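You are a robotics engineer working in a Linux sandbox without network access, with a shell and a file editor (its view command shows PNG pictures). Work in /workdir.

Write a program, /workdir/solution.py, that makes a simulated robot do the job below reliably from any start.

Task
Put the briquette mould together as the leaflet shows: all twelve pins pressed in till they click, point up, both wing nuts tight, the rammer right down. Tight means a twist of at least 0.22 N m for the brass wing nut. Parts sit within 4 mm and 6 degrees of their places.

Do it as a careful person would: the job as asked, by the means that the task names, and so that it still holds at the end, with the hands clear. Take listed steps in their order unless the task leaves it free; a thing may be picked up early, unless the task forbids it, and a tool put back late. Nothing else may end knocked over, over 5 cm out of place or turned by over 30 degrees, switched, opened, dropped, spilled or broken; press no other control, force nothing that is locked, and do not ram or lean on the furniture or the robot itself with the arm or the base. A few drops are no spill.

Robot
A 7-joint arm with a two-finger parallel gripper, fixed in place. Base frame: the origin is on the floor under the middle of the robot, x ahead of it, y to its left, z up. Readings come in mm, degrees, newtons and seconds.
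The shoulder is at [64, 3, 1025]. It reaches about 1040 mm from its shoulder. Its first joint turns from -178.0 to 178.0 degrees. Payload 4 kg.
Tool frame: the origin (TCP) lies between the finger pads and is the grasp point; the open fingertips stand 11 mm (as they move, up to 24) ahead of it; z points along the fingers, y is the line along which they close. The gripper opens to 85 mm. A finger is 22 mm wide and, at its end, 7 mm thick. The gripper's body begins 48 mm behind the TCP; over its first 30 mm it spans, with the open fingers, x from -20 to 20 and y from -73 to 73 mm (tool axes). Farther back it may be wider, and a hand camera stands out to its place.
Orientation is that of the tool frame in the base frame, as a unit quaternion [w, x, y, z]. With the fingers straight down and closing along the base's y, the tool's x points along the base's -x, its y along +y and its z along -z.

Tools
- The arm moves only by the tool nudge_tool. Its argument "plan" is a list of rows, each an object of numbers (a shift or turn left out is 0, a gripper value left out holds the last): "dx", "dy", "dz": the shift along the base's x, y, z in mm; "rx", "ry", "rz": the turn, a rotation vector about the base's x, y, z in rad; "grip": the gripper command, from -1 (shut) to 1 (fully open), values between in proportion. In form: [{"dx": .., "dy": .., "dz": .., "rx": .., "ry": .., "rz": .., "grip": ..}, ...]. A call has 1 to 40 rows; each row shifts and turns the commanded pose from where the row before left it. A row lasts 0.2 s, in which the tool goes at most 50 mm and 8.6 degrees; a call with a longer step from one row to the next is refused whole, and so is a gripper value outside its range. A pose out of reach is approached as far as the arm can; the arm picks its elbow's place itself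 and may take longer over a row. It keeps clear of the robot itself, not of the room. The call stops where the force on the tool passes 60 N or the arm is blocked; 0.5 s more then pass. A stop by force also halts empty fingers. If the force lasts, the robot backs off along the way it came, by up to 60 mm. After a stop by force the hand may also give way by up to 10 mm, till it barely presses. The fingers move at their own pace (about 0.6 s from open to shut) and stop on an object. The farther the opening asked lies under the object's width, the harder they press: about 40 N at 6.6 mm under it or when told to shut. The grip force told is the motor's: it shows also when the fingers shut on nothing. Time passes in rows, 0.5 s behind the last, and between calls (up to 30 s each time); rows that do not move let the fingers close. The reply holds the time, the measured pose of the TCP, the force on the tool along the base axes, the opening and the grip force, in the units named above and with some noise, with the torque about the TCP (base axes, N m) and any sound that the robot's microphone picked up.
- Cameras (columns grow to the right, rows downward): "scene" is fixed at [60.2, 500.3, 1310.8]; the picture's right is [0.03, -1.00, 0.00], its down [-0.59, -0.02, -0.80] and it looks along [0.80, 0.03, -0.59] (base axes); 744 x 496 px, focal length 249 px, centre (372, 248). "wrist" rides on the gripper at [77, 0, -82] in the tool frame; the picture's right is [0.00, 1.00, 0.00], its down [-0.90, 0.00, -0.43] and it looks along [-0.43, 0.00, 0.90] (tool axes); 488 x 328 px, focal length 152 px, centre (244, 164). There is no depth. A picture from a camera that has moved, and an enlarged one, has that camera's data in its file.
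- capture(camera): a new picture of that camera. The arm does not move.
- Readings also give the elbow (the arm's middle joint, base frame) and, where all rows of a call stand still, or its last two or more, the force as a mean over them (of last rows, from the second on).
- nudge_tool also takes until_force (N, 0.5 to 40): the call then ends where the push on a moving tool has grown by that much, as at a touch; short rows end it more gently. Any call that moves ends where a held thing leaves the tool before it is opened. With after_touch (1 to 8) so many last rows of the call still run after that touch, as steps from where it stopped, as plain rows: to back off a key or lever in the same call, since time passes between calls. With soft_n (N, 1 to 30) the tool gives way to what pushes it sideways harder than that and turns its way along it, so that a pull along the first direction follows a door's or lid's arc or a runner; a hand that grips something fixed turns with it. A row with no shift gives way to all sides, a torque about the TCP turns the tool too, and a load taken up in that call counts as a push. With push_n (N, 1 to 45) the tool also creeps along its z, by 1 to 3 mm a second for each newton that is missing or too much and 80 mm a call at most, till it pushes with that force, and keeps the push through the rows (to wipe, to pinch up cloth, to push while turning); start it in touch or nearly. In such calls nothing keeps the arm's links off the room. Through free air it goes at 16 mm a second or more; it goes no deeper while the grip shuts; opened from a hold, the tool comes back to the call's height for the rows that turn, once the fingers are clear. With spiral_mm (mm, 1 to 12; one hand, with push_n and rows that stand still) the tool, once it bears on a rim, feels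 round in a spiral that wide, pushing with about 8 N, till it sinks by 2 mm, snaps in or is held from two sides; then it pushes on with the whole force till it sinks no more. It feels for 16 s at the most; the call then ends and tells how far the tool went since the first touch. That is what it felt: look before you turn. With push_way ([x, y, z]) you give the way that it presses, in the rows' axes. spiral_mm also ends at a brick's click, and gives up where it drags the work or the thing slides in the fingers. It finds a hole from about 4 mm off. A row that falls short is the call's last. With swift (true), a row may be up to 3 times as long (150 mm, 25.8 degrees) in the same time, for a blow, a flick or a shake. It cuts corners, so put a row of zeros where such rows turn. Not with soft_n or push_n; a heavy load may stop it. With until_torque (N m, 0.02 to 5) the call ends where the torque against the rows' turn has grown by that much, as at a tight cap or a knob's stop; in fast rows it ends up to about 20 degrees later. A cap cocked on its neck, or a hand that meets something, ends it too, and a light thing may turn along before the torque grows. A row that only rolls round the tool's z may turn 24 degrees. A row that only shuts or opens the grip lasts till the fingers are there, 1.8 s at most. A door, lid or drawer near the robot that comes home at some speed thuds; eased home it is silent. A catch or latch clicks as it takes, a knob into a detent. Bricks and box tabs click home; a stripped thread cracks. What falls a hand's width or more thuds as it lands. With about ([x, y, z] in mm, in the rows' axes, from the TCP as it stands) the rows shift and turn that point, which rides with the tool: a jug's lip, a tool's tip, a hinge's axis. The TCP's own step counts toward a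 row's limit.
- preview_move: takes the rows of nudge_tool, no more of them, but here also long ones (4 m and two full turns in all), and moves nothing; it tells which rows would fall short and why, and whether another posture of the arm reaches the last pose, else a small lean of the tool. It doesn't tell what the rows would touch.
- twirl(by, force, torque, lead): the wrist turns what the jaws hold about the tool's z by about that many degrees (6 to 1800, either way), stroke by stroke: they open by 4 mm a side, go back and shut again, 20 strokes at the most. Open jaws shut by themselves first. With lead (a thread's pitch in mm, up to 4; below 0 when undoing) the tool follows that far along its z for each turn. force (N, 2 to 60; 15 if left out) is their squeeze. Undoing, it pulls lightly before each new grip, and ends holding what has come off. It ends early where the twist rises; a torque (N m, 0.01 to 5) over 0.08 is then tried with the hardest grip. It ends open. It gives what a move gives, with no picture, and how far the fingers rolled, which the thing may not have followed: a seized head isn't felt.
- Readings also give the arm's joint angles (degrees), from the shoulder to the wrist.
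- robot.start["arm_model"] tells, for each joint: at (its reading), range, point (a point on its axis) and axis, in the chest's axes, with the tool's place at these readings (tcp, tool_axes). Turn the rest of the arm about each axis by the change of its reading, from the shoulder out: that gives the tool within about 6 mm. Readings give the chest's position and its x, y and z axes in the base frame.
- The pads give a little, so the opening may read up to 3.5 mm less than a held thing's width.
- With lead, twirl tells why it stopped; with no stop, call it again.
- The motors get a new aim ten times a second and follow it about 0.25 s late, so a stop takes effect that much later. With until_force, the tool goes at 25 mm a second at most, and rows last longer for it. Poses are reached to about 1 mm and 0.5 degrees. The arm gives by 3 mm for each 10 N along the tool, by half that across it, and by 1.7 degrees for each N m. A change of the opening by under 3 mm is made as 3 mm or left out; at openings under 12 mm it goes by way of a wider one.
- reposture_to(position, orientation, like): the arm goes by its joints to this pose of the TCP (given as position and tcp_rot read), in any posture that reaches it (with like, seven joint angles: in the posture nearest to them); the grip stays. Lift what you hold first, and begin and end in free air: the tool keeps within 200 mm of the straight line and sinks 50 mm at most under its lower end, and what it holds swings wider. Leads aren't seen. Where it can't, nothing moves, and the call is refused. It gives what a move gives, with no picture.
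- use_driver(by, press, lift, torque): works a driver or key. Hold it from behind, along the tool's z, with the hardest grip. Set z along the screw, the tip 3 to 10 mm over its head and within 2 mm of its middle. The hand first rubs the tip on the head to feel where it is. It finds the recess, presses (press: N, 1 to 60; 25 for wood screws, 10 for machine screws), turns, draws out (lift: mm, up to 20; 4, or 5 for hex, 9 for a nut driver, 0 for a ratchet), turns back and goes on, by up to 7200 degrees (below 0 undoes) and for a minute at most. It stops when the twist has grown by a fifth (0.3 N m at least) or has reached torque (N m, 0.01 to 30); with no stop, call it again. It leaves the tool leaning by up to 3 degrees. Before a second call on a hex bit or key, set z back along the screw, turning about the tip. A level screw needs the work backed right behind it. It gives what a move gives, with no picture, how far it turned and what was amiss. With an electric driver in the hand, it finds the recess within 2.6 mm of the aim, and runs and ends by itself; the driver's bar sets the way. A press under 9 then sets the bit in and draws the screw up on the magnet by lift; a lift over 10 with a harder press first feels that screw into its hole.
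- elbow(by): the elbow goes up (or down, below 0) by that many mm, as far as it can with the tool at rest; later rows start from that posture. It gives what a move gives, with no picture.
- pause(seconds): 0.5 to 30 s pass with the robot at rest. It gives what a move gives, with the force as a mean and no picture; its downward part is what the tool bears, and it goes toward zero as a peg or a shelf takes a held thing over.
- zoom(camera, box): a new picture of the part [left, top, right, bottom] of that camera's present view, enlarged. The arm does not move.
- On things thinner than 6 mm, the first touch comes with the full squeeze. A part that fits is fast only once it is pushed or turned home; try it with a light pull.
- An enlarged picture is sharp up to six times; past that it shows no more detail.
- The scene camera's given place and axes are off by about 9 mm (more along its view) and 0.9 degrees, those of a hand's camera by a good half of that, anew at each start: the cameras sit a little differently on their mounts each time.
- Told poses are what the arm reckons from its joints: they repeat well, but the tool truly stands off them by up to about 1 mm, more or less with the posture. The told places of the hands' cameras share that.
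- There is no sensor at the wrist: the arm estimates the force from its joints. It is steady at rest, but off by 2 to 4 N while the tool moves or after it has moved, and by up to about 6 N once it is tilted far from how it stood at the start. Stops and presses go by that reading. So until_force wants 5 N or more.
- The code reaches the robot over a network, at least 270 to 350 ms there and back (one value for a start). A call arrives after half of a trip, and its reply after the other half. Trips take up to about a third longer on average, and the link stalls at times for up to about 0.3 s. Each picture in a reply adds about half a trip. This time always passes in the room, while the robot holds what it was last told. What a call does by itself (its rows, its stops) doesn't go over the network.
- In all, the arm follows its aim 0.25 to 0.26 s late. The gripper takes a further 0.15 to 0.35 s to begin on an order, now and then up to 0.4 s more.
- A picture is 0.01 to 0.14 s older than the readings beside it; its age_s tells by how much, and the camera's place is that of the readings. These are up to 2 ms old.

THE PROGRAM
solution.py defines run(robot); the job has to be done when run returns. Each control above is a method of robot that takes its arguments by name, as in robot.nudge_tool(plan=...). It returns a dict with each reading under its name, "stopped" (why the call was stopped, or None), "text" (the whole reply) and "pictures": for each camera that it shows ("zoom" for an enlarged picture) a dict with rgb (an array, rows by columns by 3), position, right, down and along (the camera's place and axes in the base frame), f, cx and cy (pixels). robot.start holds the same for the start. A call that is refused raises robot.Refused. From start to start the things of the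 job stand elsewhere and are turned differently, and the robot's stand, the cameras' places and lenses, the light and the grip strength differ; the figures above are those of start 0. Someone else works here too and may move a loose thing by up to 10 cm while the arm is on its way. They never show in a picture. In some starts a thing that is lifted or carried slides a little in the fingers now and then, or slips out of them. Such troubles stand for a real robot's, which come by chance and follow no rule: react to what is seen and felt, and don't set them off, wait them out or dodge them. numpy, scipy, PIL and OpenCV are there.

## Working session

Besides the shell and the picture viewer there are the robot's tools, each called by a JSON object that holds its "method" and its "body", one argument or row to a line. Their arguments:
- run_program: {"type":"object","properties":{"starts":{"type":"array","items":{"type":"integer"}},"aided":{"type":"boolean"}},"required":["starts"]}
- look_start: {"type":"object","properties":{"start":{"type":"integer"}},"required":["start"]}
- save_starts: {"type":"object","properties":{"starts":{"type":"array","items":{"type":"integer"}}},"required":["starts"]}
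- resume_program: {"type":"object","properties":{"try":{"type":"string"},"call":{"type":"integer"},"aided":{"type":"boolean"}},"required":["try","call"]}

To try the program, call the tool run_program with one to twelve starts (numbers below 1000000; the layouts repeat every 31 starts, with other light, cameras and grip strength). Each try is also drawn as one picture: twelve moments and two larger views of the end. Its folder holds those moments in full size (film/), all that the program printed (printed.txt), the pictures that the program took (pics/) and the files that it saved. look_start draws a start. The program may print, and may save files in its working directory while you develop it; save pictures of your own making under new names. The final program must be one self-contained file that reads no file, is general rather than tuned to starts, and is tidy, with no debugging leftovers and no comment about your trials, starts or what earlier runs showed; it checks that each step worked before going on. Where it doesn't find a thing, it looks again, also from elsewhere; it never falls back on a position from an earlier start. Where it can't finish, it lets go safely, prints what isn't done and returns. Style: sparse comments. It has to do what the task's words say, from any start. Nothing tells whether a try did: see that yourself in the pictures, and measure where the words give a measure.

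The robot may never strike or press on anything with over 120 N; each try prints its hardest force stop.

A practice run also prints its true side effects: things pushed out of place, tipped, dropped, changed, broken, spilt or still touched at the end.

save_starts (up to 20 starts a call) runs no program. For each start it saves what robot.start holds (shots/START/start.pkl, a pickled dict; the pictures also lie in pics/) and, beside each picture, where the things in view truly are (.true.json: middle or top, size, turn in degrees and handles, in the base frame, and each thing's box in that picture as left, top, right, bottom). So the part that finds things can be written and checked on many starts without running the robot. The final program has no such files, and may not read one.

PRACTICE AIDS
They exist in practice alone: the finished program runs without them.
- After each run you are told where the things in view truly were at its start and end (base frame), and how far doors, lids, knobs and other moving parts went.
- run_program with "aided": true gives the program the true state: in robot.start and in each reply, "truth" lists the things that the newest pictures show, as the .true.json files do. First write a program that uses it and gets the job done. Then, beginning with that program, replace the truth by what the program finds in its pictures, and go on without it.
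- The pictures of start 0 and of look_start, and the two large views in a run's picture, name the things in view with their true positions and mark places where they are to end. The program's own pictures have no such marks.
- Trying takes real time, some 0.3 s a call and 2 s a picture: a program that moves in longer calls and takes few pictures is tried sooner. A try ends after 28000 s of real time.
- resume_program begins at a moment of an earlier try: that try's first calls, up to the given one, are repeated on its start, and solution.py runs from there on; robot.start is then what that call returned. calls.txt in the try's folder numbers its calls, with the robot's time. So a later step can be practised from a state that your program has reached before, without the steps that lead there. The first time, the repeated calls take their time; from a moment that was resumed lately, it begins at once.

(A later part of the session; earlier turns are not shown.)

View /tmp/a.png

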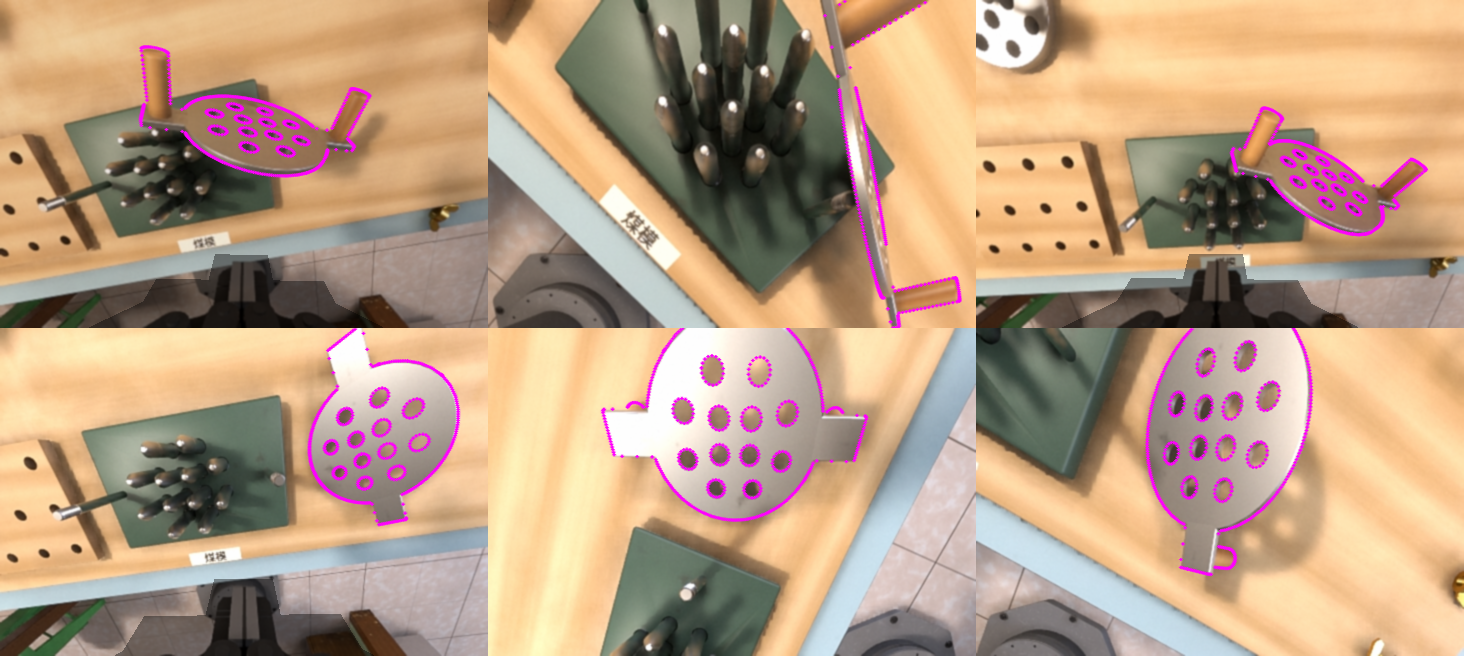

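```bash
cd /workdir && wc -l src/*.py && cat src/a_geom.py src/b_view.py src/c_parts.py
```

```text
   108 src/a_geom.py
   358 src/b_view.py
    97 src/c_parts.py
   134 src/c_pin.py
    62 src/d_nut.py
    62 src/d_part.py
   116 src/d_room.py
   173 src/e_arm.py
   326 src/f_bench.py
   722 src/g_job.py
    32 src/z_run.py
  2190 total
"""Assembles the briquette mould: pins, lifter, barrel, wing nuts, rammer. Units: mm, degrees, N."""
from functools import lru_cache

import cv2
import numpy as np
from numpy.linalg import inv, norm
from scipy import ndimage
from scipy.spatial import ConvexHull
from scipy.spatial.transform import Rotation

UP = np.array([0.0, 0.0, 1.0])


class Trouble(Exception):
    """A step could not be done."""


class Snag(Trouble):
    """Something went wrong that is worth another try."""


# ---------------------------------------------------------------- poses (4 x 4)

def shift(x=0.0, y=0.0, z=0.0):
    T = np.eye(4)
    T[:3, 3] = x, y, z
    return T


def turn(x=0.0, y=0.0, z=0.0):
    T = np.eye(4)
    T[:3, :3] = Rotation.from_rotvec([x, y, z], degrees=True).as_matrix()
    return T


def stand(p, yaw=0.0):
    return shift(*p) @ turn(z=yaw)


def down(p, yaw, tilt=0.0):
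    """Tool pointing down, its x toward yaw, leaning so that it points that way by tilt."""
    return stand(p, yaw) @ turn(y=-tilt) @ turn(x=180)


def facing(p, eye):
    """A pose at p with its z toward the eye."""
    T = shift(*p)
    T[:3, :3] = Rotation.align_vectors([eye - p], [UP])[0].as_matrix()
    return T


def apply(T, P):
    return np.asarray(P, float) @ T[:3, :3].T + T[:3, 3]


def moved(T, x):
    """T shifted by x[:3] and turned by x[3:] about its own origin, in the outer axes."""
    M = turn(*x[3:6]) @ T
    M[:3, 3] = T[:3, 3] + x[:3]
    return M


def between(A, B):
    return np.r_[B[:3, 3] - A[:3, 3], Rotation.from_matrix(B[:3, :3] @ A[:3, :3].T).as_rotvec(degrees=True)]


def heading(v):
    return float(np.degrees(np.arctan2(v[1], v[0])))


def yaw_of(T):
    return heading(T[:, 0])


def lean_of(T):
    return float(np.degrees(np.arccos(np.clip(T[2, 2], -1, 1))))


def wrap(a, period=360.0):
    return (a + period / 2) % period - period / 2


def polar(r, a, z=0.0):
    a = np.radians(a)
    return np.stack(np.broadcast_arrays(r * np.cos(a), r * np.sin(a), z), -1)


def gap(a, b):
    return norm(np.asarray(a)[..., :2] - np.asarray(b)[..., :2], axis=-1)


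def box(xs, ys, zs):
    return np.array([[x, y, z] for x in xs for y in ys for z in zs], float)


def drum(r, z0, z1, at=(0, 0), step=18):
    return np.concatenate([polar(r, np.arange(0, 360, step), z) for z in (z0, z1)]) + np.r_[at[:2], 0]


def disc(r):
    return np.concatenate([polar(s, np.arange(0, 360, 10)) for s in np.arange(r, 0, -10)])


def tip_ahead(width):
    """How far the fingertips stand ahead of the TCP at this opening."""
    return float(np.sqrt(57.15 ** 2 - (width / 2 - 4.9) ** 2) - 32.5)


# ---------------------------------------------------------------- pictures

class View:
    """A picture with its camera's pose. A wrist picture follows the shared mount, which gets calibrated."""

    def __init__(self, pic, tool=None, mount=None, width=85.0):
        self.rgb = cv2.GaussianBlur(pic["rgb"].astype(np.float32), (0, 0), 0.7)
        self.f, self.centre = pic["f"], np.array([pic["cx"], pic["cy"]]) - 0.5
        self.told = shift(*pic["position"])
        self.told[:3, :3] = Rotation.from_matrix(np.array([pic["right"], pic["down"], pic["along"]]).T).as_matrix()
        self.tool, self.mount = tool, mount
        self.free = np.ones(self.rgb.shape[:2], np.float32)
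        if tool is not None:
            self.hide_fingers(width)

    @property
    def pose(self):
        return self.told if self.tool is None else self.tool @ self.mount

    @property
    def eye(self):
        return self.pose[:3, 3]

    def project(self, P, pose=None):
        T = self.pose if pose is None else pose
        c = (np.asarray(P, float) - T[:3, 3]) @ T[:3, :3]
        return self.f * c[..., :2] / np.maximum(c[..., 2:], 1.0) + self.centre

    def on_plane(self, uv, z):
        T = self.pose
        uv = np.asarray(uv, float)
        d = np.concatenate([(uv - self.centre) / self.f, np.ones_like(uv[..., :1])], -1) @ T[:3, :3].T
        return T[:3, 3] + d * (z - T[2, 3]) / np.minimum(d[..., 2:], -1e-3)

    def scale(self, p):
        return self.f / norm(self.eye - p)

    def hide(self, P):
        cv2.fillConvexPoly(self.free, cv2.convexHull(np.clip(self.project(P), -9e3, 9e3).astype(np.int32)), 0)

    def hide_fingers(self, width):
        tip, w = tip_ahead(width), width / 2
        for s in (-1, 1):
            self.hide(apply(self.tool, box((-12.5, 12.5), (s * (w - 1.5), s * (w + 15)), (tip - 42, tip + 1.5))))
            self.hide(apply(self.tool, box((-21, 21), (s * (w - 2), s * (w + 34)), (tip - 52, tip - 36))))
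            self.hide(apply(self.tool, np.r_[box((-21, 21), (s * (w - 2), s * (w + 34)), (tip - 50,)),
                                             box((-21, 21), (0, s * 72), (-65,))]))

    def sample(self, image, uv):
        uv = np.clip(uv, -9e3, 9e3).astype(np.float32)
        flat = uv.reshape(uv.shape[0], -1, 2)
        out = cv2.remap(image, flat[..., 0], flat[..., 1], cv2.INTER_LINEAR, borderMode=cv2.BORDER_CONSTANT)
        return out.reshape(uv.shape[:-1] + image.shape[2:])

    def plan(self, plane, half, step):
        """The picture redrawn square on to the plane of that pose: colours, validity, places."""
        g, centre = np.arange(-half, half + step / 2, step), plane[:3, 3]
        P = apply(plane, np.stack(np.broadcast_arrays(g[None, :], g[:, None], 0.0), -1))
        uv = self.project(P)
        blur = 0.4 * step * self.scale(centre)
        rgb = cv2.GaussianBlur(self.rgb, (0, 0), blur) if blur > 0.7 else self.rgb
        return self.sample(rgb, uv), self.sample(self.free, uv) > 0.99, P


def greenness(rgb):
    return (rgb[..., 1] - rgb[..., 0]) / 300


def redness(rgb):
    return (rgb[..., 0] - 2 * rgb[..., 1] + rgb[..., 2]) / (rgb[..., 0] + 30)


def steeliness(rgb):
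    return (rgb[..., 2] - 0.9 * rgb[..., 1] + 0.18 * rgb[..., 0]) / (rgb[..., 1] + 25) / 2


def brassiness(rgb):
    return (rgb[..., 1] - rgb[..., 2]) / (np.maximum(rgb[..., 0], rgb[..., 1]) + 12)


class Shape:
    """Edges of a part as seen from above: points with the level direction that leads off the part."""
    TOP, FAR, NEAR, INNER = range(4)

    def __init__(self, tint=None, level=0.0, period=360):
        self.tint, self.level, self.period = tint, level, period
        self.P, self.out, self.kind, self.rods = np.zeros((0, 3)), np.zeros((0, 3)), np.zeros(0), []

    def add(self, P, out, kind):
        self.P, self.out = np.r_[self.P, P], np.r_[self.out, np.broadcast_to(out, P.shape)]
        self.kind = np.r_[self.kind, np.full(len(P), kind)]

    def ring(self, c, r, kind=TOP, hole=False, keep=None):
        out = polar(1.0, np.linspace(0, 360, int(np.clip(2.2 * r, 18, 110)), endpoint=False))
        if keep is not None:
            out = out[keep(r * out)]
        self.add(np.asarray(c) + r * out, -out if hole else out, kind)

    def line(self, *corners, kind=TOP):
        """Straight edges that have the part on their left."""
        for a, b in zip(corners, corners[1:]):
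            self.add(np.linspace(a, b, int(norm(b - a) / 3) + 2), np.cross(b - a, UP) / norm(b - a), kind)

    def rod(self, c, r, z0, z1, sides=True, taper=0.0):
        self.rods.append((np.asarray(c, float)[:2], r, z0, z1, sides, taper))

    def seen_from(self, eye):
        facing = ((eye - self.P) * self.out).sum(1) > 0
        keep = (self.kind == self.TOP) | ((self.kind == self.NEAR) == facing)
        P, out = self.P[keep], self.out[keep]
        along = np.cross(UP, out)
        for c, r, z0, z1, sides, taper in self.rods:
            cosine = (r - taper * (eye[2] - z0)) / max(gap(eye, c), 1e-6)
            if sides and abs(cosine) < 0.8:
                rise = np.linspace(1, z1 - z0 - 1, int((z1 - z0) / (1.2 if taper else 3)) + 1)[:, None]
                for s in (-1, 1):
                    o = np.tile(polar(1.0, heading(eye[:2] - c) + s * np.degrees(np.arccos(cosine))), (len(rise), 1))
                    P, out = np.r_[P, np.r_[c, z0] + (r - taper * rise) * o + rise * UP], np.r_[out, o]
                    along = np.r_[along, UP - taper * o]
        clear = np.ones(len(P), bool)
        d = eye - P
        for c, r, z0, z1, _, taper in self.rods:
            r -= taper * (z1 - z0)
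            t = ((c - P[:, :2]) * d[:, :2]).sum(1) / ((d[:, :2] ** 2).sum(1) + 1e-9)
            lo, hi = np.maximum((z0 - P[:, 2]) / d[:, 2], 0), (z1 - P[:, 2]) / d[:, 2]
            nearest = gap(P + np.clip(t, lo, hi)[:, None] * d, c)
            clear &= (hi < 1e-3) | (nearest > np.where(gap(P, c) > r + 0.1, r + 0.7, r - 0.1))
        return P[clear], along[clear], out[clear]


class Solid:
    """A part made of convex pieces, known by its outline from wherever it is seen."""

    def __init__(self, pieces, tint=None):
        self.pieces, self.tint, self.middle = pieces, tint, np.concatenate(pieces).mean(0)

    def seen_from(self, eye):
        ahead = (self.middle - eye) / norm(self.middle - eye)
        axes = np.linalg.svd(ahead[None])[2][1:]

        def flat(P):
            return (200 * (P - eye) @ axes.T / ((P - eye) @ ahead)[:, None]).astype(np.float32)
        hulls = [P[cv2.convexHull(flat(P), returnPoints=False)[:, 0]] for P in self.pieces]
        points, along = [], []
        for hull in hulls:
            others = [flat(h) for h in hulls if h is not hull]
            for a, b in zip(hull, np.roll(hull, -1, 0)):
                n = min(int(norm(b - a) / 1.5 + 0.5), 16)
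                P = a + np.outer(np.arange(n) + 0.5, b - a) / max(n, 1)
                for p, uv in zip(P, flat(P).tolist() if n else ()):
                    if all(cv2.pointPolygonTest(h, uv, True) < -0.6 for h in others):
                        points.append(p)
                        along.append((b - a) / norm(b - a))
        points, along = np.reshape(points, (-1, 3)), np.reshape(along, (-1, 3))
        out = np.cross(along, ahead)
        return points, along, out * np.sign((out * (points - self.middle)).sum(1))[:, None]


def find_edges(view, shape, T, span):
    """Looks across each edge of the shape, span mm either way: its points, their normals and finds in the picture."""
    P, along, out = shape.seen_from(apply(inv(T), view.eye))
    uv = view.project(apply(T, P))
    t = view.project(apply(T, P + along)) - uv
    t /= norm(t, axis=1)[:, None] + 1e-9
    n = t[:, ::-1] * [1, -1]
    n *= np.where(((view.project(apply(T, P + out)) - uv) * n).sum(1) < 0, -1, 1)[:, None]
    reach = max(span * view.scale(T[:3, 3]), 2.0)
    s = np.arange(-int(reach) - 2, int(reach) + 3.0)
    grid = uv[:, None, None] + s[:, None, None] * n[:, None, None] + np.array([-1.5, 0, 1.5])[:, None] * t[:, None, None]
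    if not len(P):
        return P, n, uv, np.zeros(0)
    ok = view.sample(view.free, grid).min((1, 2)) > 0.99
    line = view.sample(view.rgb, grid).mean(2)
    if shape.tint:
        line = shape.tint(line)
        step = np.maximum(line[:, :-2] - line[:, 2:], 0)
    else:
        step = norm(line[:, :-2] - line[:, 2:], axis=2) / (line[:, 1:-1].sum(2) + 90)
    s, rows = s[1:-1], np.arange(len(P))
    peak = (step[:, 1:-1] >= step[:, :-2]) & (step[:, 1:-1] >= step[:, 2:])
    k = 1 + np.argmax(peak * np.sqrt(step[:, 1:-1]) * np.exp(-0.5 * (s[1:-1] / reach) ** 2), 1)
    a, b, c = step[rows, k - 1], step[rows, k], step[rows, k + 1]
    at = s[k] + np.clip(0.5 * (a - c) / np.minimum(a - 2 * b + c, -1e-9), -0.5, 0.5)
    weight = np.clip(b / 0.025 - 0.4, 0, 1) * peak[rows, k - 1]
    return P[ok], n[ok], (uv + at[:, None] * n)[ok], weight[ok]


def edge_errors(view, found, T, pose=None):
    P, n, uv, _ = found
    return ((view.project(apply(T, P), pose) - uv) * n).sum(1) / view.scale(T[:3, 3])


def descend(errors, weights, prior, x, width, rounds=4):
    """Robust least squares: errors(x) beyond width count for nothing, x is held to 0 within prior."""
    for _ in range(rounds):
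        e = errors(x)
        J = np.stack([(errors(x + 0.01 * d) - e) / 0.01 for d in np.eye(len(x))], 1)
        w = weights * np.clip(1 - (e / width) ** 2, 0, 1) ** 2
        hold = 1.0 / np.asarray(prior, float) ** 2
        x = x - np.linalg.solve(J.T @ (w[:, None] * J) + np.diag(hold), J.T @ (w * e) + hold * x)
    return x


RESTING = (30, 30, 0.3, 0.1, 0.1, 30)
LEVEL = (30, 30, 10, 0.02, 0.02, 30)
FREE = (30, 30, 10, 10, 10, 30)


def fit(views, shape, T0, prior=RESTING, spans=(5, 3, 1.5, 1)):
    """The pose near T0 at which the shape's edges lie on the pictures', and the share of them that do."""
    x = np.zeros(6)
    for span in spans:
        found = [find_edges(v, shape, moved(T0, x), span) for v in views]
        weights = np.concatenate([f[3] for f in found])
        if len(weights) < 12:
            return T0, 0.0

        def errors(y):
            T = moved(T0, y)
            return np.concatenate([edge_errors(v, f, T) for v, f in zip(views, found)])
        x = descend(errors, weights, prior, x, 1.2 * span)
    close = max(0.45, 0.7 / min(v.scale(T0[:3, 3]) for v in views))
    return moved(T0, x), float((weights * (abs(errors(x)) < close)).mean())


def best_of(fits):
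    return max(fits, key=lambda found: found[1], default=(None, 0.0))


def edge_field(rgb, valid, tint):
    """Edge directions as complex numbers of length up to 1; without a tint their angle is doubled."""
    rgb = cv2.GaussianBlur(rgb, (0, 0), 0.8)
    image = tint(rgb)[..., None] if tint else rgb
    gy, gx = np.gradient(image, axis=(0, 1))
    if tint:
        field = -(gx + 1j * gy)[..., 0]
        field /= abs(field) + 0.012
    else:
        field = ((gx + 1j * gy) ** 2).sum(2) / (rgb.sum(2) + 90) ** 2
        field /= abs(field) + 0.012 ** 2
    return field * ndimage.binary_erosion(valid, iterations=3)


def peaks(score, apart, count):
    top = np.argwhere((score == ndimage.maximum_filter(score, apart)) & (score > 0))
    return [tuple(k) for k in top[np.argsort(-score[tuple(top.T)])[:count]]]


def correlate(field, at, out):
    """How well edges with the directions out, at the complex offsets at, match the field about each of its cells."""
    r = int(abs(at).max()) + 2
    kernel = np.zeros((2 * r + 1, 2 * r + 1), complex)
    np.add.at(kernel, (np.rint(at.imag + r).astype(int), np.rint(at.real + r).astype(int)), out / len(at))
    return sum(cv2.filter2D(part(field).astype(np.float32), -1, part(kernel).astype(np.float32), borderType=cv2.BORDER_CONSTANT)
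               for part in (np.real, np.imag))


def search(views, shape, centre, half, step=2.0, count=3, apart=40):
    """Likely poses, best first and with their scores, of a part that stands at the height of centre."""
    plans = [v.plan(shift(*centre + shape.level * UP), half, step) for v in views]
    field, P = np.mean([edge_field(rgb, valid, shape.tint) for rgb, valid, _ in plans], 0), plans[0][2]
    flat = (abs(shape.P[:, 2] - shape.level) < 1) & (shape.kind < shape.NEAR)
    at, out = shape.P[flat] @ [1, 1j, 0] / step, shape.out[flat] @ [1, 1j, 0]
    yaws = np.arange(0, shape.period, 5.0)
    scores = [correlate(field, at * w, (out * w) ** (1 if shape.tint else 2)) for w in np.exp(1j * np.radians(yaws))]
    best, which = np.max(scores, 0), np.argmax(scores, 0)
    return [(stand(P[k] - shape.level * UP, yaws[which[k]]), float(best[k])) for k in peaks(best, int(apart / step), count)]


class Patch:
    """Finds a solid, however it lies, by the outline of its colour.

    colour(view, near) masks it, areas bound it in mm2, widths narrow the fit and lies are the (tip, roll) to start from."""

    def __init__(self, solid, middle, colour, areas, widths, lies):
        self.solid, self.middle, self.colour, self.areas, self.widths, self.lies = solid, middle, colour, areas, widths, lies

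    def outline(self, view, near):
        """The patch nearest to that place, and the points of its outline."""
        scale, aim, mask = view.scale(near), view.project(near), self.colour(view, near)
        joined = ndimage.label(ndimage.binary_dilation(mask, iterations=int(scale) + 1))[0] * mask
        big = [k for k in range(1, joined.max() + 1) if self.areas[0] < (joined == k).sum() / scale ** 2 < self.areas[1]]
        if not big:
            return None
        mask = joined == min(big, key=lambda k: norm(np.array(ndimage.center_of_mass(joined == k))[::-1] - aim))
        size = 2 * int(1.2 * scale) + 1
        mask = cv2.morphologyEx(mask.astype(np.uint8), cv2.MORPH_CLOSE, cv2.getStructuringElement(cv2.MORPH_ELLIPSE, (size, size)))
        mask = ndimage.binary_fill_holes(mask).astype(np.uint8)
        edge = np.concatenate(cv2.findContours(mask, cv2.RETR_EXTERNAL, cv2.CHAIN_APPROX_NONE)[0])[:, 0]
        edge = edge[cv2.erode(view.free, np.ones((5, 5)), borderValue=0)[edge[:, 1], edge[:, 0]] > 0]
        return (mask, edge[::len(edge) // 130 + 1].astype(float)) if len(edge) > 30 else None

    def hulls(self, view, T):
        return [cv2.convexHull(view.project(apply(T, P)).astype(np.float32))[:, 0] for P in self.solid.pieces]

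    def errors(self, view, edge, T):
        distances = []
        for hull in self.hulls(view, T):
            side = np.roll(hull, -1, 0) - hull
            n = side[:, ::-1] * [1, -1] / (norm(side, axis=1)[:, None] + 1e-9)
            distances.append((edge @ n.T - (hull * n).sum(1)).max(1))
        return (np.min(distances, 0) + 0.5) / view.scale(T[:3, 3])

    def overlap(self, view, mask, T):
        drawn = np.zeros_like(mask)
        for hull in self.hulls(view, T):
            cv2.fillConvexPoly(drawn, np.clip(hull, -9e3, 9e3).astype(np.int32), 1)
        drawn[view.free == 0] = 0
        return np.count_nonzero(drawn & mask) / max(np.count_nonzero(drawn | mask), 1)

    def match(self, seen, T0):
        middle, x = T0 @ shift(*self.middle), np.zeros(6)

        def errors(y):
            T = moved(middle, y) @ shift(*-self.middle)
            return np.concatenate([self.errors(v, edge, T) for v, (_, edge) in seen])
        for width in self.widths:
            x = descend(errors, 1.0, (30, 30, 30, 60, 60, 60), x, width, 3)
        return moved(middle, x) @ shift(*-self.middle)

    def fit(self, views, seen, near):
        A, rhs = 1e-4 * np.eye(3), 1e-4 * np.asarray(near)
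        for v, (mask, _) in seen:
            ray = v.on_plane(ndimage.center_of_mass(mask)[::-1], near[2]) - v.eye
            across = np.eye(3) - np.outer(ray, ray) / (ray @ ray)
            A, rhs = A + across, rhs + across @ v.eye
        middle = np.linalg.solve(A, rhs)
        guesses = [stand(middle, yaw) @ turn(x=tip) @ turn(z=roll) @ shift(*-self.middle) for yaw in range(0, 360, 20) for tip, roll in self.lies]
        guesses.sort(key=lambda T: -sum(self.overlap(v, mask, T) for v, (mask, _) in seen))
        return best_of(fit(views, self.solid, self.match(seen, T), (5, 5, 5, 20, 20, 20), (2, 1.5, 1, 0.7)) for T in guesses[:7])

    def find(self, views, near):
        """The pose of the solid that the views show near that place, and the share of its edges that match."""
        seen, best = [(v, o) for v in views if (o := self.outline(v, near))], (None, 0.0)
        for some in [seen] + [seen[:k] + seen[k + 1:] for k in range(len(seen))]:
            if len(some) > 1 and best[1] < 0.7:
                best = best_of([best, self.fit(views, some, near)])
        return best


def calibrate(views, shape, T0, mount):
    """Corrects the camera's mount, in place, so that all views agree on one pose of the shape."""
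    told, x = mount.copy(), np.zeros(12)
    each = [fit([v], shape, T0, (30, 30, 10, 1, 1, 30), (9, 6, 4, 2.5, 1.5))[0] for v in views]
    for width in (30, 3, 1.5, 1, 0.7):
        found = [find_edges(v, shape, T, 1.2) for v, T in zip(views, each)]

        def errors(y):
            T, M = moved(T0, y[:6]), moved(told, y[6:])
            return np.concatenate([edge_errors(v, f, T, v.tool @ M) for v, f in zip(views, found)])
        weights = np.concatenate([f[3] for f in found])
        x = descend(errors, weights, (50, 50, 50, 0.05, 0.05, 30, 5, 5, 1, 1, 1, 1), x, width)
        if width < 30:
            mount[:] = moved(told, x[6:])
            each = [moved(T0, x[:6])] * len(views)
    return each[0], float((weights * (abs(errors(x)) < 0.6)).mean())


# ---------------------------------------------------------------- the parts

HOLES = np.r_[polar(15.0, 45 + 90 * np.arange(4)), polar(36.5, 22.5 + 45 * np.arange(8))]
RACK = box(44.0 * np.arange(-1.5, 2), (-50, 0, 50), (0,))
BOARD_THICK, BASE_THICK, STUD_AT, STUD_TOP = 12.0, 20.0, 80.0, 93.0
PIN_LENGTH, PIN_DEPTH, PIN_GRIP = 85.0, 16.0, 28.0
LIFTER_THICK, POST_AT, POST_TOP = 4.5, 74.3, 40.0
BARREL_HIGH, BARREL_WALL = 74.0, 53.4
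RAMMER_HIGH, KNOB_AT = 116.0, 102.0
NUT_SEAT, PITCH = 80.0, 1.25

SEATS = {"lifter": np.eye(4), "barrel": shift(z=LIFTER_THICK), "rammer": shift(z=LIFTER_THICK)}

# The room that each part takes up, as convex pieces.
BULK = {
    "board": [box((-450, 450), (-170, 170), (0,))],
    "rack": [box((-90, 90), (-72, 72), (-70,))],
    "base": [box((-100, 100), (-65, 65), (0,))] + [drum(4, 0, STUD_TOP, (x, 0)) for x in (-STUD_AT, STUD_AT)],
    "pin": [drum(6, 0, PIN_LENGTH - 9), drum(2.25, PIN_LENGTH - 9, PIN_LENGTH)],
    "lifter": [drum(59, 0, LIFTER_THICK), box((-13, 13), (-86, -70, 70, 86), (0, LIFTER_THICK))]
    + [drum(7.5, 0, POST_TOP, (0, y)) for y in (-POST_AT, POST_AT)],
    "barrel": [drum(55, 0, BARREL_HIGH)] + [box((56 * s, 75 * s, 93 * s), (-14, 14), (71, BARREL_HIGH)) for s in (-1, 1)],
    "rammer": [drum(50, 0, 10.5), drum(17, 90, RAMMER_HIGH)],
}


def warmth(rgb):
    return (rgb[..., 0] - rgb[..., 2]) / (rgb[..., 0] + rgb[..., 2] + 60)


def board_shape():
    """Origin in the middle of the top face, x along it."""
    s = Shape(warmth)
    for z, kind in ((0, s.FAR), (-BOARD_THICK, s.NEAR)):
        s.line(*box((450,), (-170, 170), (z,)), *box((-450,), (170, -170), (z,)), np.array([450, -170, z]), kind=kind)
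    return s


def base_shape(pins=(), barrel=False):
    """Origin in the middle of the top face, x through the studs."""
    s = Shape(greenness, level=-2.2, period=180)
    for k in pins:
        s.rod(HOLES[k], 7.0, 0, PIN_LENGTH - PIN_DEPTH, sides=False)
    if barrel:
        s.rod((0, 0), 57.0, 0, LIFTER_THICK + BARREL_HIGH, sides=False)
    for side in (0, 180):
        R = turn(z=side)
        s.rod(apply(R, [STUD_AT, 0, 0]), 4.5, 0, STUD_TOP, sides=False)
        for z, kind in ((-2.2, s.FAR), (-BASE_THICK, s.NEAR)):
            s.line(*apply(R, [[99.7, -59, z], [99.7, 59, z]]), kind=kind)
            s.line(*apply(R, [[94, 64.5, z], [-94, 64.5, z]]), kind=kind)
    return s


def lifter_shape():
    """Origin under the middle, y through the posts."""
    s = Shape(level=LIFTER_THICK, period=180)
    for c in HOLES:
        s.ring(c + LIFTER_THICK * UP, 6.5, hole=True)
    for z, kind in ((LIFTER_THICK, s.FAR), (0, s.NEAR)):
        s.ring([0, 0, z], 58.8, kind, keep=lambda P: abs(P[:, 0]) > 15)
        for side in (0, 180):
            s.line(*apply(turn(z=side), [[12.9, 61, z], [12.9, 85.8, z], [-12.9, 85.8, z], [-12.9, 61, z]]), kind=kind)
    for y in (-POST_AT, POST_AT):
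        s.rod((0, y), 7.6, LIFTER_THICK, POST_TOP)
        s.ring([0, y, POST_TOP - 1], 7.6, s.FAR)
    return s


def barrel_shape():
    """Origin under the middle, x through the ears."""
    s = Shape(redness, level=BARREL_HIGH, period=180)
    s.ring([0, 0, BARREL_HIGH], 54.7, s.FAR, keep=lambda P: abs(P[:, 1]) > 16)
    s.ring([0, 0, 0], 54.7, s.NEAR, keep=lambda P: abs(P[:, 1]) > 24)
    s.ring([0, 0, BARREL_HIGH], 52.1, s.INNER, hole=True)
    for side in (0, 180):
        R = turn(z=side)
        for z, kind in ((BARREL_HIGH, s.FAR), (BARREL_HIGH - 2.5, s.NEAR)):
            s.ring(apply(R, [STUD_AT, 0, z]), 5.1, kind, hole=True)
            s.line(*apply(R, [[57, -13.8, z], [92.9, -13.8, z], [92.9, 13.8, z], [57, 13.8, z]]), kind=kind)
    s.rod((0, 0), 54.7, 0, BARREL_HIGH - 3.5)
    return s


def rammer_shape():
    """Origin under the middle of its plate."""
    s = Shape(level=10.5, period=90)
    for c in HOLES:
        s.ring(c + 10.5 * UP, 6.4, hole=True)
    s.ring([0, 0, 10.5], 49.8)
    s.ring([0, 0, 0], 49.8, s.NEAR)
    s.rod((0, 0), 5.0, 10.5, 89)
    s.rod((0, 0), 17.0, 90, 110)
    s.ring([0, 0, 111], 17.0, s.FAR)
    return s
```

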